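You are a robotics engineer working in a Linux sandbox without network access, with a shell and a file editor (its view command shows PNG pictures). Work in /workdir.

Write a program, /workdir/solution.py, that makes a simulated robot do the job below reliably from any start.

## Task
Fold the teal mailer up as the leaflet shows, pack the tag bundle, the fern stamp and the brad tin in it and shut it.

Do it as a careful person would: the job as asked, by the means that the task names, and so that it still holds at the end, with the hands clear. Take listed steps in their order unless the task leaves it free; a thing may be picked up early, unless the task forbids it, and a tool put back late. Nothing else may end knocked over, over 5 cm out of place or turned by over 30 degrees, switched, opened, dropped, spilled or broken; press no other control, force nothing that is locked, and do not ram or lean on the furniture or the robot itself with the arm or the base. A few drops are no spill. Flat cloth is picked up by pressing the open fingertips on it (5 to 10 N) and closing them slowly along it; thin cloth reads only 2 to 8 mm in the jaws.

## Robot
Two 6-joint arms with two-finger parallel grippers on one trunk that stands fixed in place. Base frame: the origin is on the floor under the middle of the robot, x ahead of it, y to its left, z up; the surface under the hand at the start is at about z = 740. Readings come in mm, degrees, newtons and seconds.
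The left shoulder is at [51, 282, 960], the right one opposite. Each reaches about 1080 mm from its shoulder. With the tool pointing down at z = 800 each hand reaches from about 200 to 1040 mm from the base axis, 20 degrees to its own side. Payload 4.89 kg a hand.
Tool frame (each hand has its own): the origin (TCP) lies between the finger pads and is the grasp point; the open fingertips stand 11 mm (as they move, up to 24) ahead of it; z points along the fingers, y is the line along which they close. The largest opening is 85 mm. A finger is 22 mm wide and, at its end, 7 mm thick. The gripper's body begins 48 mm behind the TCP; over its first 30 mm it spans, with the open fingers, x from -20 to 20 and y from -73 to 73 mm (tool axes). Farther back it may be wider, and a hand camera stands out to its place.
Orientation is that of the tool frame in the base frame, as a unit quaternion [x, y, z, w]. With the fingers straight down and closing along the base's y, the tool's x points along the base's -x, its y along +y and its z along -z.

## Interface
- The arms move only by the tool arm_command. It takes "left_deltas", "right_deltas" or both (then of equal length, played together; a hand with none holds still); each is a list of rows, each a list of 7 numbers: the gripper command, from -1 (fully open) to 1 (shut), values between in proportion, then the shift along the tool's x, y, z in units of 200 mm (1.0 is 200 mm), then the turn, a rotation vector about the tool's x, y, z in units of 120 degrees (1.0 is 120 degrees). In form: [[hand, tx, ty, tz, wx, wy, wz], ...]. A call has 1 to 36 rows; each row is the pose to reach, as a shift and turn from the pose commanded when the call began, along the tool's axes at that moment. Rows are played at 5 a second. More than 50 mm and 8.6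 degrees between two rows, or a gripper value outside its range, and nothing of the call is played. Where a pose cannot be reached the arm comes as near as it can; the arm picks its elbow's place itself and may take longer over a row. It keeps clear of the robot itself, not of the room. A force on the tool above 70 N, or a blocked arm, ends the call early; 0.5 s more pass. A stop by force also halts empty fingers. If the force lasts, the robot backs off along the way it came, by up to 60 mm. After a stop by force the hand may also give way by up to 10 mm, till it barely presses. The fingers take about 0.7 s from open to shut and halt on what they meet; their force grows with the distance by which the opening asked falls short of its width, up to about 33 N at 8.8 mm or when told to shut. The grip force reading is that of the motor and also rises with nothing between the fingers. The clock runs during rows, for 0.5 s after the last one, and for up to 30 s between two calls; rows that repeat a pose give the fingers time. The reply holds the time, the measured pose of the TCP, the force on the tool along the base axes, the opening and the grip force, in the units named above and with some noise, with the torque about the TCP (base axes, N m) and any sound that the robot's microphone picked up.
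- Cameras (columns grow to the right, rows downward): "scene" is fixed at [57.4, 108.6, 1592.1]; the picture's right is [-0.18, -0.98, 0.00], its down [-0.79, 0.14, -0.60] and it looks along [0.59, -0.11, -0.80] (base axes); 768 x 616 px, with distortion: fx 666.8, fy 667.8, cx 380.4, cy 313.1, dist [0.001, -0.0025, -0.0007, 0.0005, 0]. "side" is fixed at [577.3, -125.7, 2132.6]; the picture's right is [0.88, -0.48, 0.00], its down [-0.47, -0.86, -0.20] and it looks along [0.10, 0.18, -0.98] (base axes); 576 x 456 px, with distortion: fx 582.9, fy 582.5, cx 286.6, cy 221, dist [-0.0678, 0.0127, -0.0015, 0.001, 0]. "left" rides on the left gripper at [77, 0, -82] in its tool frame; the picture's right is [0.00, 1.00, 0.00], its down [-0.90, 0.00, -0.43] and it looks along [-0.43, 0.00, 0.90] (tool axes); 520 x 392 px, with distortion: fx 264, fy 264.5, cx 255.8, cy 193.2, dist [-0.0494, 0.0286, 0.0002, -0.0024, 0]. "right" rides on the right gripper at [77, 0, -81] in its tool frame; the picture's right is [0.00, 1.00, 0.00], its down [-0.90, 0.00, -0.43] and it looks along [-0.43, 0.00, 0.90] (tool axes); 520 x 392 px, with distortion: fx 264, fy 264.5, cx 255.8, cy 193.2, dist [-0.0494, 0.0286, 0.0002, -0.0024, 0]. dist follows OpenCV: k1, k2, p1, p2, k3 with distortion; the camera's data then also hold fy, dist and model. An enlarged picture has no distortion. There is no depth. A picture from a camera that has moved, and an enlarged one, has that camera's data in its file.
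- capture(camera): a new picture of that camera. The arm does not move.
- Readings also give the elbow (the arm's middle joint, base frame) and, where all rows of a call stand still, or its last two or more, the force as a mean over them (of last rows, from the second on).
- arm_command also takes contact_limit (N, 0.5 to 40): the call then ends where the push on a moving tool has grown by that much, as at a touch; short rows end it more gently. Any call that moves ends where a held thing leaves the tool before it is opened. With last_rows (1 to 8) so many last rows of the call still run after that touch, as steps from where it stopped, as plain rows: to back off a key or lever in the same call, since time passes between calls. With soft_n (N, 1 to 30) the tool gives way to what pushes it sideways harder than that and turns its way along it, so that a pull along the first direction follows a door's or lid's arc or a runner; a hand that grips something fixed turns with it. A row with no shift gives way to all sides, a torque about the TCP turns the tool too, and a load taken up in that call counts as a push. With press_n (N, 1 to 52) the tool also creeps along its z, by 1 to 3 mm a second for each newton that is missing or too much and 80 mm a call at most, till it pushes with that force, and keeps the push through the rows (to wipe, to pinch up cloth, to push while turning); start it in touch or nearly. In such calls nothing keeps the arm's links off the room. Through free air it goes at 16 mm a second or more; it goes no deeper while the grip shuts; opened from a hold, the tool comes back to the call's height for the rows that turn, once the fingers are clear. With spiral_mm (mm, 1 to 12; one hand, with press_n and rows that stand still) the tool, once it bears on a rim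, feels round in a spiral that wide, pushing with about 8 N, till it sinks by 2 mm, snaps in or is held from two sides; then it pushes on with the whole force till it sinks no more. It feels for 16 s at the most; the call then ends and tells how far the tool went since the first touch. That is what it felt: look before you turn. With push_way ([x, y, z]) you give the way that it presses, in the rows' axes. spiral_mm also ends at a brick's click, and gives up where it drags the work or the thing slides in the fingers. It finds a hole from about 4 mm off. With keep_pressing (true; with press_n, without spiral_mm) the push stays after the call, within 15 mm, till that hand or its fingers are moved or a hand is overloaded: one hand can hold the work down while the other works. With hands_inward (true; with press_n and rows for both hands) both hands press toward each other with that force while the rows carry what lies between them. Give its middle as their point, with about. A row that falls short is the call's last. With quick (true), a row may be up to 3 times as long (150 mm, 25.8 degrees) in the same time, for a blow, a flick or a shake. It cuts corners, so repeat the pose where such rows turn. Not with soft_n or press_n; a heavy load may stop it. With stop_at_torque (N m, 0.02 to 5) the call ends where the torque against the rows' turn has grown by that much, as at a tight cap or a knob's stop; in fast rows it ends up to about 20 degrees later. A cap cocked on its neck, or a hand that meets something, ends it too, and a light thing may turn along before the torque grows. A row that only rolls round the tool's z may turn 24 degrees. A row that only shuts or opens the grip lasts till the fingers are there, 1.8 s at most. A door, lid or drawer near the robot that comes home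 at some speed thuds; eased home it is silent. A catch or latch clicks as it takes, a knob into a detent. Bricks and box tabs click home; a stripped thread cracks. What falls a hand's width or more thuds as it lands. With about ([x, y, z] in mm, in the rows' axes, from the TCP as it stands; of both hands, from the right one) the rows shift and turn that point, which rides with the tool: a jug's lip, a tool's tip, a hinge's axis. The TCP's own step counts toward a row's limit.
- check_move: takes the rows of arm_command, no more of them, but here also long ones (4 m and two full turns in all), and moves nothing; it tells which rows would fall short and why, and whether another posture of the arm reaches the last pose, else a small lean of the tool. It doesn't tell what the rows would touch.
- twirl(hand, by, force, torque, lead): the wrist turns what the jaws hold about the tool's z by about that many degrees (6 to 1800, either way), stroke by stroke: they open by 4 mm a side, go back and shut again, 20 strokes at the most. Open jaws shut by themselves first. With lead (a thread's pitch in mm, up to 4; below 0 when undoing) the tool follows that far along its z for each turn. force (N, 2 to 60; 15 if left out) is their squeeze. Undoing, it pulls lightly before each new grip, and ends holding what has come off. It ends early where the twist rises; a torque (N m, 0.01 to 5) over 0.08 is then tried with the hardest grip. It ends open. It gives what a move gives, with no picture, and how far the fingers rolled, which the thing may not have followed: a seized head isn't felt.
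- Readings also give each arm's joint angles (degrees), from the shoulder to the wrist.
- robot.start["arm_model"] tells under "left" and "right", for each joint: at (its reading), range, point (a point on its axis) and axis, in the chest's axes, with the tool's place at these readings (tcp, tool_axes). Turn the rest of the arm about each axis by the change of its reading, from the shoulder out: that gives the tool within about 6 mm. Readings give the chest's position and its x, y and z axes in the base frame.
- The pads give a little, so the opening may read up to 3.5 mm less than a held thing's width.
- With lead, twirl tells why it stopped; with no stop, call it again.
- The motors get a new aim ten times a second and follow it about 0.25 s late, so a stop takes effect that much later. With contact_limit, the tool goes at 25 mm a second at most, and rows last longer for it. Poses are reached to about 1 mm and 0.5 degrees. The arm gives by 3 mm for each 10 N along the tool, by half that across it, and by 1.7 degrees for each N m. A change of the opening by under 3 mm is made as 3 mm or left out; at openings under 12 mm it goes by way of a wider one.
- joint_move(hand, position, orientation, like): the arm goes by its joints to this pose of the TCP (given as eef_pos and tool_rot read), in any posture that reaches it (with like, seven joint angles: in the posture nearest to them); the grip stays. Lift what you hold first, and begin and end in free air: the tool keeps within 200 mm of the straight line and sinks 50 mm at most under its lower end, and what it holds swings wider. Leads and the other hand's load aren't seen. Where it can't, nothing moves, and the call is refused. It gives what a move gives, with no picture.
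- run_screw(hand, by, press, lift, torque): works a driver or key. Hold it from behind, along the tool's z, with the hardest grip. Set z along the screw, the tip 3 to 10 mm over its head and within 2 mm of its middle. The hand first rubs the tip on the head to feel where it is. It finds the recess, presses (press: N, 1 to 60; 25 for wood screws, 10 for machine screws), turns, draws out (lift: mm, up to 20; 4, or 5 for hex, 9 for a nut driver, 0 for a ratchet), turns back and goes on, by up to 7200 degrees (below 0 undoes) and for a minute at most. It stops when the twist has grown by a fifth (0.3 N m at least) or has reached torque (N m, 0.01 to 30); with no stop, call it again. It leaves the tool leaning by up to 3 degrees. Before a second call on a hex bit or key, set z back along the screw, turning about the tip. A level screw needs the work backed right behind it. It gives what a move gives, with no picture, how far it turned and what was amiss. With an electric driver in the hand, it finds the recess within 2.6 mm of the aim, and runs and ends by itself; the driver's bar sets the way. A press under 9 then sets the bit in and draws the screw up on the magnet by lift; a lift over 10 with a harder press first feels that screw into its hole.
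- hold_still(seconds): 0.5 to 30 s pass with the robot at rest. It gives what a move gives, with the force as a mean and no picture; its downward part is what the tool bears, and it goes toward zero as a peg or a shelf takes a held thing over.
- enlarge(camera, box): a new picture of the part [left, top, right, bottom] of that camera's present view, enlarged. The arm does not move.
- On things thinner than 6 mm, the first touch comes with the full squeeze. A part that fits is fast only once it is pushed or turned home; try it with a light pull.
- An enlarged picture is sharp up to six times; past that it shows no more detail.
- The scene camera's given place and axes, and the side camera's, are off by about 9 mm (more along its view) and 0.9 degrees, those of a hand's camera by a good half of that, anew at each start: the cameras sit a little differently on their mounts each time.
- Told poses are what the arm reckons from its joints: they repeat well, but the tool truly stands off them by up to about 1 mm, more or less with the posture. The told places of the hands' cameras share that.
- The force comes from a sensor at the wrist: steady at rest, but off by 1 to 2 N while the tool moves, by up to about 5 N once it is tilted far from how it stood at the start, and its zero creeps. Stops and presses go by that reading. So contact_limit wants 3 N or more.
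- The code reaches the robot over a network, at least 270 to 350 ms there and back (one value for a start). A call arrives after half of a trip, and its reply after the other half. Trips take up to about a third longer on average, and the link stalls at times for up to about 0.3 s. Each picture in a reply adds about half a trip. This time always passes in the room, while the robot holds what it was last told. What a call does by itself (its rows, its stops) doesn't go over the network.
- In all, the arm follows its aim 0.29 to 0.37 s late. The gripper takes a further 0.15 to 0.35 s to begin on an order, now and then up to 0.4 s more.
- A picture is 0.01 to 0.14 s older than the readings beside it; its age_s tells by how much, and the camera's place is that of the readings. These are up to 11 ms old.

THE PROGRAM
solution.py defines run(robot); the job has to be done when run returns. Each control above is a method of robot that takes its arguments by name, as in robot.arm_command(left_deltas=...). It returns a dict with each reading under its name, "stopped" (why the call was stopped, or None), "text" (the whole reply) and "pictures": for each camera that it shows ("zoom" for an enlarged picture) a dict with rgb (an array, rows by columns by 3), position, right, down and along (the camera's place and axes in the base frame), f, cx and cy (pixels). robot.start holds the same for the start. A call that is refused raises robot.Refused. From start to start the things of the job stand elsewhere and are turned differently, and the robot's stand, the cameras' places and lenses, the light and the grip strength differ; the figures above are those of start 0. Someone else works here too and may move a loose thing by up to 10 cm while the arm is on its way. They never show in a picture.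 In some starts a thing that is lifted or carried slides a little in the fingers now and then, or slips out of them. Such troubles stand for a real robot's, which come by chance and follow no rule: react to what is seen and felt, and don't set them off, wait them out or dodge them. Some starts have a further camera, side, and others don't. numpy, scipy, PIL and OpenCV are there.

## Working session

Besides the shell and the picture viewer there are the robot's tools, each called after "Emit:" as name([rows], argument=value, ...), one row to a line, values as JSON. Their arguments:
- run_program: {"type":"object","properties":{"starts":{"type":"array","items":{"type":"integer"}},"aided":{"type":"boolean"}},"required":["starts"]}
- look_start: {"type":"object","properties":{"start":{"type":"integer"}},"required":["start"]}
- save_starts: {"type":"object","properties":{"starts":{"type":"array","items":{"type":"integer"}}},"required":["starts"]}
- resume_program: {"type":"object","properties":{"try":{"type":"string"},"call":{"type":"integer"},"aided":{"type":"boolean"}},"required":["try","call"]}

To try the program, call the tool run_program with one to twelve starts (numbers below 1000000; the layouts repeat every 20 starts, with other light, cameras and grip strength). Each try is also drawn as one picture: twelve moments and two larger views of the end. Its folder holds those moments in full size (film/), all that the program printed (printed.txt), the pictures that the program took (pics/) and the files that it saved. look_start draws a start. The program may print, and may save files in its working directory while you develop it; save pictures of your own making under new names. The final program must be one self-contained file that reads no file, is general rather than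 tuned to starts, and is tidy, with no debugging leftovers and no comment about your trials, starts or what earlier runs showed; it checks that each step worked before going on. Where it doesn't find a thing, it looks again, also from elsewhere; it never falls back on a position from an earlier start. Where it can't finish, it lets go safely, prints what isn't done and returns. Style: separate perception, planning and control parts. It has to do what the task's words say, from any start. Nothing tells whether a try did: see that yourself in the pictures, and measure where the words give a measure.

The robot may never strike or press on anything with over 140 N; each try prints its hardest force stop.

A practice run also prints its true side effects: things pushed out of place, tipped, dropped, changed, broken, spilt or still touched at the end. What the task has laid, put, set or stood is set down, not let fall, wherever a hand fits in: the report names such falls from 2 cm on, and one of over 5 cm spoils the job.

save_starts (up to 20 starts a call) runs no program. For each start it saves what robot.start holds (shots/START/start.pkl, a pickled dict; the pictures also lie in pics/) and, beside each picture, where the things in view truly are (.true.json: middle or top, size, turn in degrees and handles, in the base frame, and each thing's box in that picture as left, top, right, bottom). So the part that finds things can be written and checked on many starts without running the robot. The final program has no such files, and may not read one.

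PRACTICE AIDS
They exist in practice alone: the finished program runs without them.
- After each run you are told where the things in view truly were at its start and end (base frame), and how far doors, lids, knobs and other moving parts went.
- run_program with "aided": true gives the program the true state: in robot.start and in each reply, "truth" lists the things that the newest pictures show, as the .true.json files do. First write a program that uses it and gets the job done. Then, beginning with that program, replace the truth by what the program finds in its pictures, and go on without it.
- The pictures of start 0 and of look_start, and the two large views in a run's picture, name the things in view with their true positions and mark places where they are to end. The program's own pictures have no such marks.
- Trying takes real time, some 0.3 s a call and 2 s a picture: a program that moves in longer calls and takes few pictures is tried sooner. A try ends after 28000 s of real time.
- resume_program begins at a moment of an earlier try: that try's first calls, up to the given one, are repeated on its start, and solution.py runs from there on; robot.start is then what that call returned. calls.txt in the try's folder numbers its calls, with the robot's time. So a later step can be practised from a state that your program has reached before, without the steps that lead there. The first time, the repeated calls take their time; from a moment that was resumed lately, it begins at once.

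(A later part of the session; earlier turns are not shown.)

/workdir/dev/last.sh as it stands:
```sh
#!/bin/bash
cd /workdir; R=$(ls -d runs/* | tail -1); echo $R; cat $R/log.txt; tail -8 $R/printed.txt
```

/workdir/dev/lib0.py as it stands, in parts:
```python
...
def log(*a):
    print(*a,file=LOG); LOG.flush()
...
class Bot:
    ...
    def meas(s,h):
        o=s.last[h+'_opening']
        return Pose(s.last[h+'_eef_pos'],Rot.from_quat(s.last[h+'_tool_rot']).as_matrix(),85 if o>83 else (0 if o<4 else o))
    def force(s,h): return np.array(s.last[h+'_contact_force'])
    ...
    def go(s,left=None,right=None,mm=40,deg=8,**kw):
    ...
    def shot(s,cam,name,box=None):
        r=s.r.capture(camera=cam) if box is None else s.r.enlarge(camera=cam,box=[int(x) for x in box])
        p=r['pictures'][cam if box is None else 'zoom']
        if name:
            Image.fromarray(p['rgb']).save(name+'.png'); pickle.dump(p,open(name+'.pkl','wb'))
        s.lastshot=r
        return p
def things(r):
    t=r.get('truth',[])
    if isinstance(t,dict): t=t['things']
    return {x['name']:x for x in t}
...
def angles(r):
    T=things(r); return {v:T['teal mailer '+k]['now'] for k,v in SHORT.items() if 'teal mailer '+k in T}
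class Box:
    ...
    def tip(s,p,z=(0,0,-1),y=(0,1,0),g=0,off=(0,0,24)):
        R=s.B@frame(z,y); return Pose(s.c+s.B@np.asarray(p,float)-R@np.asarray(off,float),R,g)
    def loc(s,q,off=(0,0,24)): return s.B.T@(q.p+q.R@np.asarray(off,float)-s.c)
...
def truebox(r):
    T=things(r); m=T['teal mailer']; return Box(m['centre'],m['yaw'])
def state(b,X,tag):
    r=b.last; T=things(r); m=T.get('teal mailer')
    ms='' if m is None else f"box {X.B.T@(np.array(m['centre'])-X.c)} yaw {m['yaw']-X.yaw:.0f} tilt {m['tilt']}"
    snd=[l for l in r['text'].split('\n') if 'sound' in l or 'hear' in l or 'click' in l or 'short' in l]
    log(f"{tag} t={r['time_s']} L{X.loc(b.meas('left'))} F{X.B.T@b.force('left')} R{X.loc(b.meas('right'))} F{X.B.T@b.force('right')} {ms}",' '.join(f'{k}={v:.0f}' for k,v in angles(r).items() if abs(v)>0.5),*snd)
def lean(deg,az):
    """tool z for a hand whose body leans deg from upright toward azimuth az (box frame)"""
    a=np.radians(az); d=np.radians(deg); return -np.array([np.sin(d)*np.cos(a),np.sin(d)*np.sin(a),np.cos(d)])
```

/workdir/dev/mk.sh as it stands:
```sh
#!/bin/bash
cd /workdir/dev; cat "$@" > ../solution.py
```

```bash
cd /workdir/dev; cat >> lib0.py <<'EOF'
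def tipz(w):
    """how far the fingertips stand ahead of the TCP at opening w"""
    return 24.0-(57.2-np.sqrt(57.2**2-((w-10.0)/2)**2))*13.0/14.0
EOF
cat > e9.py <<'EOF'
def run(robot):
    b=Bot(robot); X=truebox(robot.start)
    hold=lambda h:X.tip([-60,42,h],lean(25,180),[0,1,0],60,(0,0,19))
    b.go(left=hold(100),right=X.tip([45,-100,100])); 
    b.go(left=hold(10),right=X.tip([45,-100,30])); 
    b.go(left=[hold(8)]*6,press_n=28,keep_pressing=True,push_way=list(b.cmd['left'].R.T@[0,0,-1])); state(b,X,'press')
    b.shot('scene',None)
    for w,l in [(85,3),(60,4),(40,5.5),(25,8.5)]:
      off=(0,-w/2,tipz(w))
      Q=lambda v,h:X.tip([45,v,h],lean(l,270),[0,1,0],w,off)
      def st(): 
        a=angles(b.last); return f"{X.loc(b.meas('right'),off)[1:]} {X.B.T@b.force('right')} w={b.last['right_opening']} F={a.get('F')}"
      b.go(right=[Q(-124,10),Q(-124,4),Q(-124,4),Q(-124,4)])
      b.go(right=Q(-124,-5),contact_limit=4,mm=2); z0=X.loc(b.meas('right'),off)[2]
      log('w',w,'z0',z0)
      for pre,intf in [(0,3),(2,3),(2,5),(4,5),(4,8)]:
        b.go(right=[Q(-124,z0+1),Q(-124,z0-pre)]+[Q(v,z0-pre) for v in np.linspace(-122,-118.3+intf,6)]+[Q(-118.3+intf,z0-pre)]); s1=st()
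        b.go(right=[Q(-118.3+intf+h*h/134,z0+h) for h in (0,2,4,7,10,10)]); s2=st()
        log(' pre',pre,'intf',intf,s1,'|',s2,np.array(things(b.last)['teal mailer']['centre']))
        b.go(right=[Q(-126,11),Q(-126,5)])
EOF
./mk.sh lib0.py e9.py
```

```text
(no output)
```

Emit:
run_program(starts=[0], aided=true)

```text
start 0: the program ran to its end; ended at 147 s after 72 calls; force stops 0; side effects: swap box is still touched; swap box back is still touched; picture: runs/016_start0/film.png
truly, at the start (base frame, mm): teal mailer middle [528.0, 232.0, 741.0], turned -49.0 degrees; tag bundle middle [777.0, -167.0, 748.0], turned -110.0 degrees; teal mailer inside top [531.0, 234.0, 743.0], turned -49.0 degrees; fern stamp middle [681.0, -19.0, 748.0], turned -99.0 degrees; brad tin middle [754.0, -53.0, 748.0], turned -142.0 degrees; teal mailer back wall middle [592.0, 287.0, 741.0], turned to -0.0 degrees (shut 90.0, open 0.0); teal mailer right back ear middle [661.0, 205.0, 741.0], turned to 0.0 degrees (shut 90.0, open 0.0); teal mailer left back ear middle [521.0, 368.0, 741.0], turned to 0.0 degrees (shut 90.0, open 0.0); teal mailer front wall middle [464.0, 177.0, 741.0], turned to 0.0 degrees (shut 90.0, open 0.0); teal mailer right outer wall middle [607.0, 139.0, 741.0], turned to -0.0 degrees (shut 90.0, open 0.0); teal mailer left outer wall middle [448.0, 324.0, 741.0], turned to -0.0 degrees (shut 90.0, open 0.0); teal mailer lid middle [656.0, 342.0, 741.0], turned to -0.0 degrees (shut 90.0, open 0.0); teal mailer right front ear middle [534.0, 96.0, 741.0], turned to -0.0 degrees (shut 90.0, open 0.0); teal mailer right wall top middle [631.0, 111.0, 741.0], turned to -0.0 degrees (shut 90.0, open 0.0); teal mailer left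 front ear middle [394.0, 259.0, 741.0], turned to -0.0 degrees (shut 90.0, open 0.0); teal mailer right lid wing middle [721.0, 264.0, 741.0], turned to 0.0 degrees (shut 90.0, open 0.0)
truly, at the end (base frame, mm): teal mailer middle [532.0, 235.0, 741.0], turned -48.0 degrees; tag bundle middle [777.0, -167.0, 748.0], turned -110.0 degrees; teal mailer inside top [535.0, 237.0, 743.0], turned -48.0 degrees; fern stamp middle [681.0, -19.0, 748.0], turned -99.0 degrees; brad tin middle [754.0, -53.0, 748.0], turned -142.0 degrees; teal mailer left back ear middle [521.0, 370.0, 742.0], turned to 0.1 degrees (shut 90.0, open 0.0); teal mailer front wall middle [469.0, 178.0, 742.0], turned to 0.0 degrees (shut 90.0, open 0.0); teal mailer left outer wall middle [450.0, 325.0, 742.0], turned to 0.1 degrees (shut 90.0, open 0.0); teal mailer right front ear middle [542.0, 99.0, 742.0], turned to -0.0 degrees (shut 90.0, open 0.0); teal mailer back wall middle [595.0, 292.0, 741.0], turned to 0.0 degrees (shut 90.0, open 0.0); teal mailer left wall top middle [425.0, 352.0, 742.0], turned to -0.0 degrees (shut 90.0, open 0.0); teal mailer left front ear middle [398.0, 258.0, 742.0], turned to 0.0 degrees (shut 90.0, open 0.0); teal mailer left lid wing middle [588.0, 423.0, 742.0], turned to 0.1 degrees (shut 90.0, open 0.0); teal mailer left inner wall middle [401.0, 379.0, 742.0], turned to -0.0 degrees (shut 90.0, open 0.0); teal mailer lid middle [657.0, 348.0, 741.0], turned to 0.0 degrees (shut 90.0, open 0.0); teal mailer right outer wall middle [614.0, 144.0, 742.0], turned to 0.0 degrees (shut 90.0, open 0.0)
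truly, parts that move: teal mailer back wall turns from 90 (shut) to 0 (open) degrees: -0 at the start, -0 to -0 on the way, 0 at the end; teal mailer right back ear turns from 90 (shut) to 0 (open) degrees: 0 at the start, 0 to 0 on the way, 0 at the end; teal mailer left back ear turns from 90 (shut) to 0 (open) degrees: 0 at the start, 0 to 0.1 on the way, 0.1 at the end; teal mailer front wall turns from 90 (shut) to 0 (open) degrees: 0 at the start, 0 to 7.9 on the way, 0 at the end; teal mailer right outer wall turns from 90 (shut) to 0 (open) degrees: -0 at the start, -0 to 0.1 on the way, 0 at the end; teal mailer left outer wall turns from 90 (shut) to 0 (open) degrees: -0 at the start, -0 to 0.1 on the way, 0.1 at the end; teal mailer lid turns from 90 (shut) to 0 (open) degrees: -0 at the start, -0 to -0 on the way, 0 at the end; teal mailer right front ear turns from 90 (shut) to 0 (open) degrees: -0 at the start, -0 to -0 on the way, -0 at the end
```

```bash
/workdir/dev/last.sh | grep -v STOP
```

```text
runs/016_start0
press t=6.7 L[-57.5  42.5   1.4] F[-1.1 -2.  29. ] R[  44.9 -100.4   30.6] F[ 0.2 -0.1 -0.2] box [0. 0. 1.] yaw 0 tilt 0 
w 85 z0 -0.45032531122001274
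 pre 0 intf 3 [-117.4   -0.6] [ 2.5 -7.7  0.7] w=85.6 F=-0.0 | [-116.1    7.4] [ 2.7 -6.5 -1.6] w=85.2 F=7.0 [529. 232. 741.]
 pre 2 intf 3 [-116.9   -1. ] [-0.4 -6.1  4.9] w=85.6 F=0.0 | [-116.     7.4] [ 0.1 -5.2 -1.9] w=85.2 F=7.1 [529. 232. 741.]
 pre 2 intf 5 [-116.3   -0.8] [  0.3 -11.1   6.2] w=85.6 F=-0.0 | [-114.6    7.3] [ 1.6 -7.6 -1.2] w=85.6 F=7.0 [530. 233. 741.]
 pre 4 intf 5 [-115.3   -0.8] [-0.4 -8.3  9.8] w=85.6 F=-0.0 | [-114.3    8.1] [-0.3 -6.3 -1.1] w=85.2 F=7.9 [530. 233. 741.]
 pre 4 intf 8 [-114.3   -0.9] [  0.6 -15.5   9.4] w=85.6 F=-0.0 | [-112.2    8.1] [ 1.5 -9.  -1.1] w=85.6 F=7.7 [531. 234. 741.]
w 60 z0 -0.3026372784072464
 pre 0 intf 3 [-114.6   -0. ] [-0.4  0.  -0.1] w=60.4 F=-0.0 | [-113.2   10. ] [-0.3 -0.  -0.6] w=60.4 F=-0.0 [531. 234. 741.]
 pre 2 intf 3 [-115.1   -0.5] [-0.9 -2.4  4. ] w=60.8 F=-0.0 | [-113.8    9.4] [-0.6  0.  -0.7] w=60.4 F=-0.0 [531. 234. 741.]
 pre 2 intf 5 [-113.    -0.5] [-0.8 -3.5  4.4] w=61.2 F=-0.0 | [-111.8    9.7] [-0.4  0.  -0.6] w=60.4 F=0.3 [531. 234. 741.]
 pre 4 intf 5 [-113.4   -0.7] [ 0.2 -5.3  9.1] w=61.6 F=0.3 | [-111.8    9.6] [-0.4  0.  -0.5] w=60.4 F=0.2 [531. 234. 741.]
 pre 4 intf 8 [-112.4   -1. ] [  0.7 -10.7   9.6] w=62.8 F=0.1 | [-111.3    7.7] [ 2.  -8.9 -1.4] w=61.6 F=7.5 [531. 234. 741.]
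w 40 z0 -0.08341629402866602
 pre 0 intf 3 [-116.    -0.1] [ 0.  -0.6  0.8] w=40.4 F=-0.0 | [-114.6    9.9] [-0.2  0.3 -0.8] w=40.4 F=-0.0 [531. 234. 741.]
 pre 2 intf 3 [-116.    -0.1] [-0.4 -2.6  4.2] w=40.8 F=-0.0 | [-114.7    9.6] [-0.3  0.1 -0.4] w=40.4 F=-0.0 [531. 234. 741.]
 pre 2 intf 5 [-113.4   -0.1] [-0.7 -2.7  4.1] w=40.8 F=-0.0 | [-111.7    9.9] [-0.3  0.1 -0.7] w=40.4 F=-0.0 [531. 234. 741.]
 pre 4 intf 5 [-114.    -0.4] [-0.2 -4.9  8.4] w=41.2 F=-0.0 | [-112.3    9.9] [ 0.1  0.2 -0.6] w=40.4 F=-0.0 [531. 234. 741.]
 pre 4 intf 8 [-112.    -0.4] [-1.1 -7.9  8.9] w=42.0 F=-0.0 | [-111.     8.7] [-0.1 -5.2 -1.9] w=41.2 F=7.7 [532. 235. 741.]
w 25 z0 0.5646002177606988
 pre 0 intf 3 [-115.8    0.5] [-0.2  0.3 -0.7] w=25.2 F=-0.0 | [-114.9    9.9] [-0.6  0.2 -0.7] w=25.2 F=-0.0 [532. 235. 741.]
 pre 2 intf 3 [-116.4    0.2] [-0.4 -3.1  4.9] w=25.6 F=-0.0 | [-114.8   10.2] [-0.3  0.4 -0.6] w=25.2 F=-0.0 [532. 235. 741.]
 pre 2 intf 5 [-114.3    0.2] [-0.5 -3.   5.1] w=25.6 F=-0.0 | [-112.7   10.5] [-0.4  0.1 -0.6] w=25.2 F=-0.0 [532. 235. 741.]
 pre 4 intf 5 [-114.9    0.2] [-1.  -5.6  9.5] w=26.0 F=-0.0 | [-112.3   10.2] [-0.3  0.3 -0.8] w=25.2 F=-0.0 [532. 235. 741.]
 pre 4 intf 8 [-111.9    0.1] [-0.4 -7.9  9.3] w=26.4 F=-0.0 | [-110.8    9.4] [-0.6 -3.2 -1.9] w=26.0 F=7.7 [532. 235. 741.]
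```

```bash
cd /workdir; ls; ls dev runs; cat dev/lib0.py; cat dev/mk.sh dev/last.sh
```

```text
dev
pics
runs
shots
solution.py
start0
tmp
dev:
e1.py
e2.py
e3.py
e4.py
e5.py
e6.py
e7.py
e8.py
e9.py
last.sh
lib0.py
mk.sh
ortho.py

runs:
002_start7
003_start7
004_start13
005_start13
006_start0
007_start0
008_start0
009_start0
010_start0
011_start0
012_start0
013_start0
014_start0
015_start0
016_start0
import numpy as np, json, pickle, cv2
from PIL import Image
from scipy.spatial.transform import Rotation as Rot

LOG=open('log.txt','w')
def log(*a):
    print(*a,file=LOG); LOG.flush()
np.set_printoptions(precision=1,suppress=True,linewidth=200)
def unit(v):
    v=np.asarray(v,float); return v/np.linalg.norm(v)
def rot(axis,deg): return Rot.from_rotvec(unit(axis)*np.radians(deg)).as_matrix()
def frame(z,y):
    z=unit(z); y=np.asarray(y,float); y=unit(y-z*(y@z)); return np.column_stack([np.cross(y,z),y,z])
def gcmd(mm): return float(np.clip(1-2*mm/85.0,-1,1))
class Pose:
    def __init__(s,p,R,g): s.p=np.array(p,float); s.R=np.array(R,float); s.g=g
    def but(s,p=None,R=None,g=None): return Pose(s.p if p is None else p, s.R if R is None else R, s.g if g is None else g)
    def moved(s,d): return s.but(p=s.p+np.asarray(d,float))
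def between(a,b,t):
    rv=Rot.from_matrix(a.R.T@b.R).as_rotvec()
    return Pose(a.p+(b.p-a.p)*t,a.R@Rot.from_rotvec(rv*t).as_matrix(),b.g)
def nsteps(a,b,mm,deg):
    ang=np.degrees(Rot.from_matrix(a.R.T@b.R).magnitude())
    return max(1,int(np.ceil(max(np.linalg.norm(b.p-a.p)/mm,ang/deg)-1e-9)))
class Bot:
    def __init__(s,robot,grips=None):
        s.r=robot; s.last=robot.start; s.cmd={}; s.n=0
        for h in ('left','right'):
            s.cmd[h]=s.meas(h)
            if grips and h in grips: s.cmd[h].g=grips[h]
    def meas(s,h):
        o=s.last[h+'_opening']
        return Pose(s.last[h+'_eef_pos'],Rot.from_quat(s.last[h+'_tool_rot']).as_matrix(),85 if o>83 else (0 if o<4 else o))
    def force(s,h): return np.array(s.last[h+'_contact_force'])
    def rows(s,h,ps):
        c=s.cmd[h]
        return [[gcmd(q.g)]+list(c.R.T@(q.p-c.p)/200)+list(np.degrees(Rot.from_matrix(c.R.T@q.R).as_rotvec())/120) for q in ps]
    def play(s,paths,**kw):
        n=max(len(p) for p in paths.values())
        paths={h:p+[p[-1]]*(n-len(p)) for h,p in paths.items()}
        for i in range(0,n,36):
            args={h+'_deltas':[[float(x) for x in r] for r in s.rows(h,p[i:i+36])] for h,p in paths.items()}
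            r=s.r.arm_command(**args,**kw); s.last=r; s.n+=1
            for h,p in paths.items():
                q=p[i:i+36][-1]
                s.cmd[h]=q if not (r['stopped'] or 'press_n' in kw or 'soft_n' in kw) else s.meas(h).but(g=q.g)
            if r['stopped']:
                log('STOP',r['stopped']); break
        return r
    def go(s,left=None,right=None,mm=40,deg=8,**kw):
        w={h:(p if isinstance(p,list) else [p]) for h,p in (('left',left),('right',right)) if p is not None}
        n=max(len(p) for p in w.values())
        w={h:[s.cmd[h]]+p+[p[-1]]*(n-len(p)) for h,p in w.items()}
        out={h:[] for h in w}
        for i in range(n):
            k=max(nsteps(p[i],p[i+1],mm,deg) for p in w.values())
            for h,p in w.items(): out[h]+=[between(p[i],p[i+1],(j+1)/k) for j in range(k)]
        return s.play(out,**kw)
    def shot(s,cam,name,box=None):
        r=s.r.capture(camera=cam) if box is None else s.r.enlarge(camera=cam,box=[int(x) for x in box])
        p=r['pictures'][cam if box is None else 'zoom']
        if name:
            Image.fromarray(p['rgb']).save(name+'.png'); pickle.dump(p,open(name+'.pkl','wb'))
        s.lastshot=r
        return p
def things(r):
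    t=r.get('truth',[])
    if isinstance(t,dict): t=t['things']
    return {x['name']:x for x in t}
SHORT={'front wall':'F','back wall':'B','lid':'lid','tuck flap':'tuck','left front ear':'eLF','right front ear':'eRF','left back ear':'eLB','right back ear':'eRB','left outer wall':'oL','right outer wall':'oR','left wall top':'tL','right wall top':'tR','left inner wall':'iL','right inner wall':'iR','left lid wing':'wL','right lid wing':'wR'}
def angles(r):
    T=things(r); return {v:T['teal mailer '+k]['now'] for k,v in SHORT.items() if 'teal mailer '+k in T}
class Box:
    def __init__(s,c,yaw,z=740.):
        s.c=np.array([c[0],c[1],z],float); s.B=rot([0,0,1],yaw); s.yaw=yaw
    def tip(s,p,z=(0,0,-1),y=(0,1,0),g=0,off=(0,0,24)):
        R=s.B@frame(z,y); return Pose(s.c+s.B@np.asarray(p,float)-R@np.asarray(off,float),R,g)
    def loc(s,q,off=(0,0,24)): return s.B.T@(q.p+q.R@np.asarray(off,float)-s.c)
    def vec(s,v): return s.B@np.asarray(v,float)
def truebox(r):
    T=things(r); m=T['teal mailer']; return Box(m['centre'],m['yaw'])
def state(b,X,tag):
    r=b.last; T=things(r); m=T.get('teal mailer')
    ms='' if m is None else f"box {X.B.T@(np.array(m['centre'])-X.c)} yaw {m['yaw']-X.yaw:.0f} tilt {m['tilt']}"
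    snd=[l for l in r['text'].split('\n') if 'sound' in l or 'hear' in l or 'click' in l or 'short' in l]
    log(f"{tag} t={r['time_s']} L{X.loc(b.meas('left'))} F{X.B.T@b.force('left')} R{X.loc(b.meas('right'))} F{X.B.T@b.force('right')} {ms}",' '.join(f'{k}={v:.0f}' for k,v in angles(r).items() if abs(v)>0.5),*snd)
def lean(deg,az):
    """tool z for a hand whose body leans deg from upright toward azimuth az (box frame)"""
    a=np.radians(az); d=np.radians(deg); return -np.array([np.sin(d)*np.cos(a),np.sin(d)*np.sin(a),np.cos(d)])
def tipz(w):
    """how far the fingertips stand ahead of the TCP at opening w"""
    return 24.0-(57.2-np.sqrt(57.2**2-((w-10.0)/2)**2))*13.0/14.0
#!/bin/bash
cd /workdir/dev; cat "$@" > ../solution.py
#!/bin/bash
cd /workdir; R=$(ls -d runs/* | tail -1); echo $R; cat $R/log.txt; tail -8 $R/printed.txt
```

```bash
cd /workdir; cat dev/e8.py; echo ------; cat dev/e9.py; echo -----; cat dev/ortho.py; ls shots/0 shots/0/pics; cat shots/0/pics/*scene.true.json | head -c 5000
```

```text
def run(robot):
    b=Bot(robot); X=truebox(robot.start)
    hold=lambda h:X.tip([-50,40,h],lean(30,90),[-1,0,0],60,(0,0,19))
    hold=lambda h:X.tip([-60,42,h],lean(25,180),[0,1,0],60,(0,0,19))
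    off=(0,-42.5,11)
    Q=lambda v,h,l=3.5:X.tip([45,v,h],lean(l,270),[0,1,0],85,off)
    b.go(left=hold(100),right=Q(-125,100)); 
    b.go(left=hold(10),right=Q(-125,10)); 
    b.go(left=[hold(8)]*6,press_n=28,keep_pressing=True,push_way=list(b.cmd['left'].R.T@[0,0,-1])); state(b,X,'press')
    b.shot('scene',None)
    def st(tag): 
        a=angles(b.last); log(tag,b.last['time_s'],X.B.T@b.force('right'),X.B.T@b.force('left'),np.array(things(b.last)['teal mailer']['centre']),a.get('F'),a.get('eRF'))
    b.go(right=[Q(-125,3),Q(-125,0),Q(-125,-1),Q(-121,-1),Q(-119,-1),Q(-117,-1),Q(-115,-1),Q(-114,-1),Q(-114,-1)]); st('in')
    b.go(right=[Q(-114+min(h,20)/20+67*(1-np.cos(np.arcsin(h/67))),h) for h in [2,5,8,11,14,17,20,25,30,35,40]]); st('lift')
    b.go(right=[Q(-130,40),Q(-130,10)]); st('free')
    def P(a):
        t=np.radians(a)
        if a<=90: return Q(-51.5-67*np.cos(t)-1.5*np.sin(t)+(2 if a<50 else 0),max(2,67*np.sin(t)-14))
        return Q(-51.5-54*np.cos(t)-1.5*np.sin(t),1.5+54*np.sin(t)-1.5*np.cos(t))
    b.go(right=[Q(-122,2)]+[P(a) for a in range(15,91,5)]); st('90')
    b.go(right=[P(a) for a in range(90,29,-5)]); st(' free')
    b.go(right=[P(a) for a in range(30,91,5)]); st('90')
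    b.go(right=[P(a) for a in range(90,29,-5)]); st(' free')
    b.go(right=[P(a) for a in range(30,91,5)]); st('90')
    b.last=robot.hold_still(seconds=20); st('  held')
    b.go(right=[P(a) for a in range(90,29,-5)]); st(' free')
    b.last=robot.hold_still(seconds=20); st('  waited')
    b.go(right=[P(a) for a in range(30,136,5)]); st('135')
    b.go(right=[P(a) for a in range(135,54,-5)]); st(' free')
    # push it back with the inner finger
    def I(a,r=50):
        t=np.radians(a); return Q(-51.5-r*np.cos(t)+1.5*np.sin(t)-92,1.5+r*np.sin(t)+1.5*np.cos(t)-5.5*0,0)
    b.go(right=[I(85)])
    for a in (50,30,10):
        b.go(right=[I(x) for x in range(85,a-1,-5)]); st(f'back{a}')
        b.go(right=[I(x) for x in range(a,86,5)]); st(f' free')
------
def run(robot):
    b=Bot(robot); X=truebox(robot.start)
    hold=lambda h:X.tip([-60,42,h],lean(25,180),[0,1,0],60,(0,0,19))
    b.go(left=hold(100),right=X.tip([45,-100,100])); 
    b.go(left=hold(10),right=X.tip([45,-100,30])); 
    b.go(left=[hold(8)]*6,press_n=28,keep_pressing=True,push_way=list(b.cmd['left'].R.T@[0,0,-1])); state(b,X,'press')
    b.shot('scene',None)
    for w,l in [(85,3),(60,4),(40,5.5),(25,8.5)]:
      off=(0,-w/2,tipz(w))
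      Q=lambda v,h:X.tip([45,v,h],lean(l,270),[0,1,0],w,off)
      def st(): 
        a=angles(b.last); return f"{X.loc(b.meas('right'),off)[1:]} {X.B.T@b.force('right')} w={b.last['right_opening']} F={a.get('F')}"
      b.go(right=[Q(-124,10),Q(-124,4),Q(-124,4),Q(-124,4)])
      b.go(right=Q(-124,-5),contact_limit=4,mm=2); z0=X.loc(b.meas('right'),off)[2]
      log('w',w,'z0',z0)
      for pre,intf in [(0,3),(2,3),(2,5),(4,5),(4,8)]:
        b.go(right=[Q(-124,z0+1),Q(-124,z0-pre)]+[Q(v,z0-pre) for v in np.linspace(-122,-118.3+intf,6)]+[Q(-118.3+intf,z0-pre)]); s1=st()
        b.go(right=[Q(-118.3+intf+h*h/134,z0+h) for h in (0,2,4,7,10,10)]); s2=st()
        log(' pre',pre,'intf',intf,s1,'|',s2,np.array(things(b.last)['teal mailer']['centre']))
        b.go(right=[Q(-126,11),Q(-126,5)])
-----
import numpy as np,cv2,pickle
def project(p,X):
    d=X-p['position']; z=d@p['along']; x=d@p['right']/z; y=d@p['down']/z
    if 'dist' in p:
        k1,k2,p1,p2,k3=p['dist']; r2=x*x+y*y; f=1+k1*r2+k2*r2*r2+k3*r2**3
        x,y=x*f+2*p1*x*y+p2*(r2+2*x*x),y*f+p1*(r2+2*y*y)+2*p2*x*y
    return np.stack([p['f']*x+p['cx'],p.get('fy',p['f'])*y+p['cy']],-1)
def ortho(p,c,yaw,box,s,z):
    a=np.radians(yaw); u=np.arange(box[0],box[2],1/s); v=np.arange(box[3],box[1],-1/s)
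    U,V=np.meshgrid(u,v); X=np.stack([c[0]+U*np.cos(a)-V*np.sin(a),c[1]+U*np.sin(a)+V*np.cos(a),U*0+z],-1)
    m=project(p,X).astype(np.float32)
    return cv2.remap(p['rgb'],m[...,0],m[...,1],cv2.INTER_LINEAR)
shots/0:
pics
start.pkl

shots/0/pics:
000_left.json
000_left.png
000_left.true.json
000_right.json
000_right.png
000_right.true.json
000_scene.json
000_scene.png
000_scene.true.json
000_side.json
000_side.png
000_side.true.json
{"time_s": 0.0, "things": [{"name": "teal mailer", "centre": [528.0, 232.0, 741.0], "size": [176.0, 103.0, 3.0], "yaw": -49.0, "tilt": 0, "foot_top_z": [740.0, 743.0], "box": [161, 362, 304, 492]}, {"name": "tag bundle", "centre": [777.0, -167.0, 748.0], "size": [90.0, 44.0, 16.0], "yaw": -110.0, "tilt": 0, "foot_top_z": [740.0, 756.0], "box": [437, 239, 492, 271]}, {"name": "teal mailer inside", "top": [531.0, 234.0, 743.0], "size": [132.0, 76.0], "yaw": -49.0}, {"name": "fern stamp", "centre": [681.0, -19.0, 748.0], "size": [46.0, 32.0, 17.0], "yaw": -99.0, "tilt": 0, "foot_top_z": [740.0, 757.0], "box": [374, 300, 404, 321]}, {"name": "brad tin", "centre": [754.0, -53.0, 748.0], "size": [44.0, 44.0, 16.0], "yaw": -142.0, "tilt": 0, "foot_top_z": [740.0, 756.0], "box": [387, 261, 414, 287]}, {"name": "teal mailer back wall", "centre": [592.0, 287.0, 741.0], "moves": "turns", "axis": [0.65, -0.76, 0.0], "pivot": [567.0, 265.0, 741.0], "now": -0.0, "shut_open": [90.0, 0.0], "box": [131, 340, 251, 444]}, {"name": "teal mailer right back ear", "centre": [661.0, 205.0, 741.0], "handles": [[669.0, 189.0, 741.0]], "moves": "turns", "axis": [-0.76, -0.65, 0.0], "pivot": [648.0, 223.0, 741.0], "now": 0.0, "shut_open": [90.0, 0.0], "box": [222, 327, 271, 362]}, {"name": "teal mailer left back ear", "centre": [521.0, 368.0, 741.0], "handles": [[507.0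, 378.0, 741.0]], "moves": "turns", "axis": [0.76, 0.65, 0.0], "pivot": [538.0, 352.0, 741.0], "now": 0.0, "shut_open": [90.0, 0.0], "box": [113, 417, 161, 466]}, {"name": "teal mailer front wall", "centre": [464.0, 177.0, 741.0], "moves": "turns", "axis": [-0.65, 0.76, 0.0], "pivot": [489.0, 198.0, 741.0], "now": 0.0, "shut_open": [90.0, 0.0], "box": [213, 402, 337, 522]}, {"name": "teal mailer right outer wall", "centre": [607.0, 139.0, 741.0], "moves": "turns", "axis": [-0.76, -0.65, 0.0], "pivot": [585.0, 165.0, 741.0], "now": -0.0, "shut_open": [90.0, 0.0], "box": [254, 334, 335, 401]}, {"name": "teal mailer left outer wall", "centre": [448.0, 324.0, 741.0], "moves": "turns", "axis": [0.76, 0.65, 0.0], "pivot": [470.0, 299.0, 741.0], "now": -0.0, "shut_open": [90.0, 0.0], "box": [120, 446, 211, 531]}, {"name": "teal mailer lid", "centre": [656.0, 342.0, 741.0], "moves": "turns", "axis": [0.65, -0.76, 0.0], "pivot": [618.0, 309.0, 741.0], "now": -0.0, "shut_open": [90.0, 0.0], "box": [93, 310, 217, 412]}, {"name": "teal mailer right front ear", "centre": [534.0, 96.0, 741.0], "handles": [[548.0, 86.0, 741.0]], "moves": "turns", "axis": [-0.76, -0.65, 0.0], "pivot": [518.0, 112.0, 741.0], "now": -0.0, "shut_open": [90.0, 0.0], "box": [304, 383, 349, 428]}, {"name": "teal mailer right wall top", "centre": [631.0, 111.0, 741.0], "moves": "turns", "axis": [-0.76, -0.65, 0.0], "pivot": [629.0, 114.0, 741.0], "now": -0.0, "shut_open": [90.0, 0.0], "box": [286, 333, 336, 370]}, {"name": "teal mailer left front ear", "centre": [394.0, 259.0, 741.0], "handles": [[386.0, 274.0, 741.0]], "moves": "turns", "axis": [0.76, 0.65, 0.0], "pivot": [407.0, 240.0, 741.0], "now": -0.0, "shut_open": [90.0, 0.0], "box": [189, 491, 247, 541]}, {"name": "teal mailer right lid wing", "centre":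 [721.0, 264.0, 741.0], "handles": [[745.0, 251.0, 741.0]], "moves": "turns", "axis": [-0.76, -0.65, 0.0], "pivot": [705.0, 282.0, 741.0], "now": 0.0, "shut_open": [90.0, 0.0], "box": [178, 297, 227, 342]}]}
```

View /workdir/start0/pics/000_scene.png

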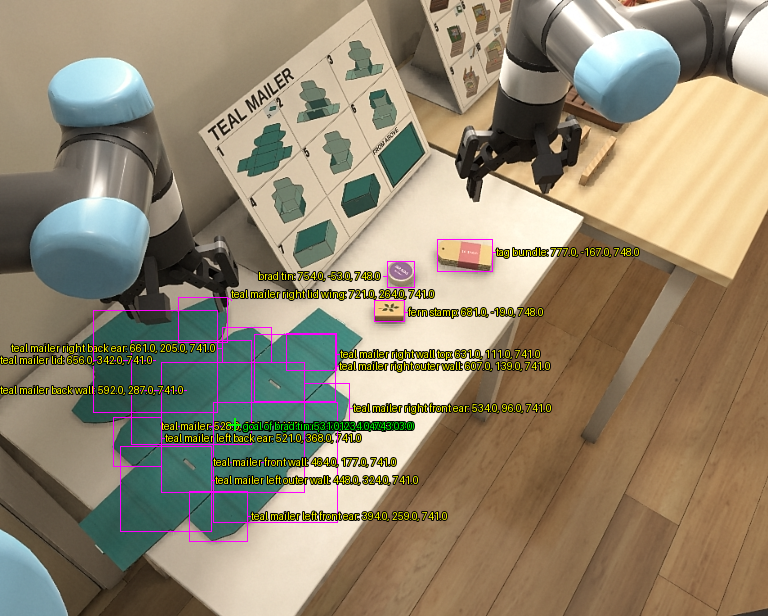

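```bash
cd /workdir; dev/mk.sh lib0.py e8.py; ls tmp | head -50
```

```text
leaf.png
o.png
sheet0.png
sheet12.png
sheet18.png
sheet6.png
```

Emit:
run_program(starts=[0], aided=true)

```text
start 0: the program ran to its end; ended at 110 s after 24 calls; force stops 0; side effects: swap box is still touched; swap box back is still touched; picture: runs/017_start0/film.png
truly, at the start (base frame, mm): teal mailer middle [528.0, 232.0, 741.0], turned -49.0 degrees; tag bundle middle [777.0, -167.0, 748.0], turned -110.0 degrees; teal mailer inside top [531.0, 234.0, 743.0], turned -49.0 degrees; fern stamp middle [681.0, -19.0, 748.0], turned -99.0 degrees; brad tin middle [754.0, -53.0, 748.0], turned -142.0 degrees; teal mailer back wall middle [592.0, 287.0, 741.0], turned to -0.0 degrees (shut 90.0, open 0.0); teal mailer right back ear middle [661.0, 205.0, 741.0], turned to 0.0 degrees (shut 90.0, open 0.0); teal mailer left back ear middle [521.0, 368.0, 741.0], turned to 0.0 degrees (shut 90.0, open 0.0); teal mailer front wall middle [464.0, 177.0, 741.0], turned to 0.0 degrees (shut 90.0, open 0.0); teal mailer right outer wall middle [607.0, 139.0, 741.0], turned to -0.0 degrees (shut 90.0, open 0.0); teal mailer left outer wall middle [448.0, 324.0, 741.0], turned to -0.0 degrees (shut 90.0, open 0.0); teal mailer lid middle [656.0, 342.0, 741.0], turned to -0.0 degrees (shut 90.0, open 0.0); teal mailer right front ear middle [534.0, 96.0, 741.0], turned to -0.0 degrees (shut 90.0, open 0.0); teal mailer right wall top middle [631.0, 111.0, 741.0], turned to -0.0 degrees (shut 90.0, open 0.0); teal mailer left front ear middle [394.0, 259.0, 741.0], turned to -0.0 degrees (shut 90.0, open 0.0); teal mailer right lid wing middle [721.0, 264.0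, 741.0], turned to 0.0 degrees (shut 90.0, open 0.0)
truly, at the end (base frame, mm): teal mailer middle [528.0, 232.0, 741.0], turned -49.0 degrees; tag bundle middle [777.0, -167.0, 748.0], turned -110.0 degrees; teal mailer inside top [531.0, 235.0, 743.0], turned -49.0 degrees; fern stamp middle [681.0, -19.0, 748.0], turned -99.0 degrees; brad tin middle [754.0, -53.0, 748.0], turned -142.0 degrees; teal mailer left back ear middle [521.0, 368.0, 742.0], turned to 0.1 degrees (shut 90.0, open 0.0); teal mailer left outer wall middle [448.0, 325.0, 742.0], turned to 0.1 degrees (shut 90.0, open 0.0); teal mailer front wall middle [464.0, 177.0, 742.0], turned to 0.0 degrees (shut 90.0, open 0.0); teal mailer back wall middle [592.0, 288.0, 741.0], turned to 0.0 degrees (shut 90.0, open 0.0); teal mailer right front ear middle [534.0, 96.0, 742.0], turned to -0.0 degrees (shut 90.0, open 0.0); teal mailer left wall top middle [424.0, 353.0, 742.0], turned to -0.0 degrees (shut 90.0, open 0.0); teal mailer left lid wing middle [589.0, 419.0, 742.0], turned to 0.1 degrees (shut 90.0, open 0.0); teal mailer left front ear middle [394.0, 259.0, 742.0], turned to 0.0 degrees (shut 90.0, open 0.0); teal mailer left inner wall middle [401.0, 380.0, 742.0], turned to -0.0 degrees (shut 90.0, open 0.0); teal mailer right outer wall middle [607.0, 139.0, 742.0], turned to -0.0 degrees (shut 90.0, open 0.0); teal mailer lid middle [656.0, 342.0, 741.0], turned to 0.0 degrees (shut 90.0, open 0.0)
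truly, parts that move: teal mailer back wall turns from 90 (shut) to 0 (open) degrees: -0 at the start, -0 to -0 on the way, 0 at the end; teal mailer right back ear turns from 90 (shut) to 0 (open) degrees: 0 at the start, 0 to 0 on the way, 0 at the end; teal mailer left back ear turns from 90 (shut) to 0 (open) degrees: 0 at the start, 0 to 0.1 on the way, 0.1 at the end; teal mailer front wall turns from 90 (shut) to 0 (open) degrees: 0 at the start, 0 to 0 on the way, 0 at the end; teal mailer right outer wall turns from 90 (shut) to 0 (open) degrees: -0 at the start, -0 to -0 on the way, -0 at the end; teal mailer left outer wall turns from 90 (shut) to 0 (open) degrees: -0 at the start, -0 to 0.1 on the way, 0.1 at the end; teal mailer lid turns from 90 (shut) to 0 (open) degrees: -0 at the start, -0 to -0 on the way, 0 at the end; teal mailer right front ear turns from 90 (shut) to 0 (open) degrees: -0 at the start, -0 to -0 on the way, -0 at the end
```

```bash
cd /workdir; dev/last.sh
```

```text
runs/017_start0
press t=6.7 L[-57.3  42.1   1.5] F[ 1.4 -1.  28.5] R[ 44.6 -81.8   0.1] F[ 0.1  0.1 -0.3] box [0. 0. 1.] yaw 0 tilt 0 
in 10.0 [-0.1 -3.1  4.6] [ 1.5 -0.9 28.2] [528. 232. 741.] -0.0 -0.0
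lift 13.1 [-0.1  0.2 -0.7] [ 1.7 -1.3 28.6] [528. 232. 741.] 0.0 -0.0
free 14.5 [-0.4  0.1  0.1] [ 1.2 -0.8 28.8] [528. 232. 741.] 0.0 -0.0
90 18.9 [-0.3 -0.2 -0.6] [ 1.6 -1.  29. ] [528. 232. 741.] 0.0 -0.0
 free 22.4 [-0.3 -0.3 -0.1] [ 1.5 -0.7 28.6] [528. 232. 741.] 0.0 -0.0
90 26.0 [-0.1 -0.2 -0.3] [ 1.6 -1.  28.5] [528. 232. 741.] 0.0 -0.0
 free 29.6 [-0.1 -0.  -0.2] [ 1.3 -0.6 28.4] [528. 232. 741.] 0.0 -0.0
90 33.1 [-0.4 -0.2 -0.3] [ 1.7 -0.9 28.8] [528. 232. 741.] 0.0 -0.0
  held 54.0 [-0.3  0.1 -0.2] [ 1.3 -1.  28.3] [528. 232. 741.] 0.0 -0.0
 free 57.5 [-0.4 -0.  -0.3] [ 1.3 -0.6 28.4] [528. 232. 741.] 0.0 -0.0
  waited 78.4 [-0.4  0.3  0.1] [ 1.3 -1.  28.1] [528. 232. 741.] 0.0 -0.0
135 83.8 [-0.2  0.1 -0.1] [ 1.4 -1.  28.2] [528. 232. 741.] 0.0 None
 free 88.2 [-0.1  0.5  0. ] [ 1.1 -0.4 27.9] [528. 232. 741.] 0.0 -0.0
back50 92.2 [0.2 0.4 0. ] [ 1.4 -0.5 28.1] [528. 232. 741.] 0.0 -0.0
 free 94.8 [-0.1 -0.3  0. ] [ 1.  -0.8 28.3] [528. 232. 741.] 0.0 -0.0
back30 98.1 [0.2 0.1 0.3] [ 0.9 -0.9 28.4] [528. 232. 741.] 0.0 -0.0
 free 101.4 [-0.1 -0.2  0.1] [ 1.  -0.8 28. ] [528. 232. 741.] 0.0 -0.0
back10 105.6 [-0.2  0.1  0. ] [ 1.  -0.6 28.2] [528. 232. 741.] 0.0 -0.0
 free 109.7 [-0.  -0.4 -0.2] [ 1.1 -0.7 28.1] [528. 232. 741.] 0.0 -0.0
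```

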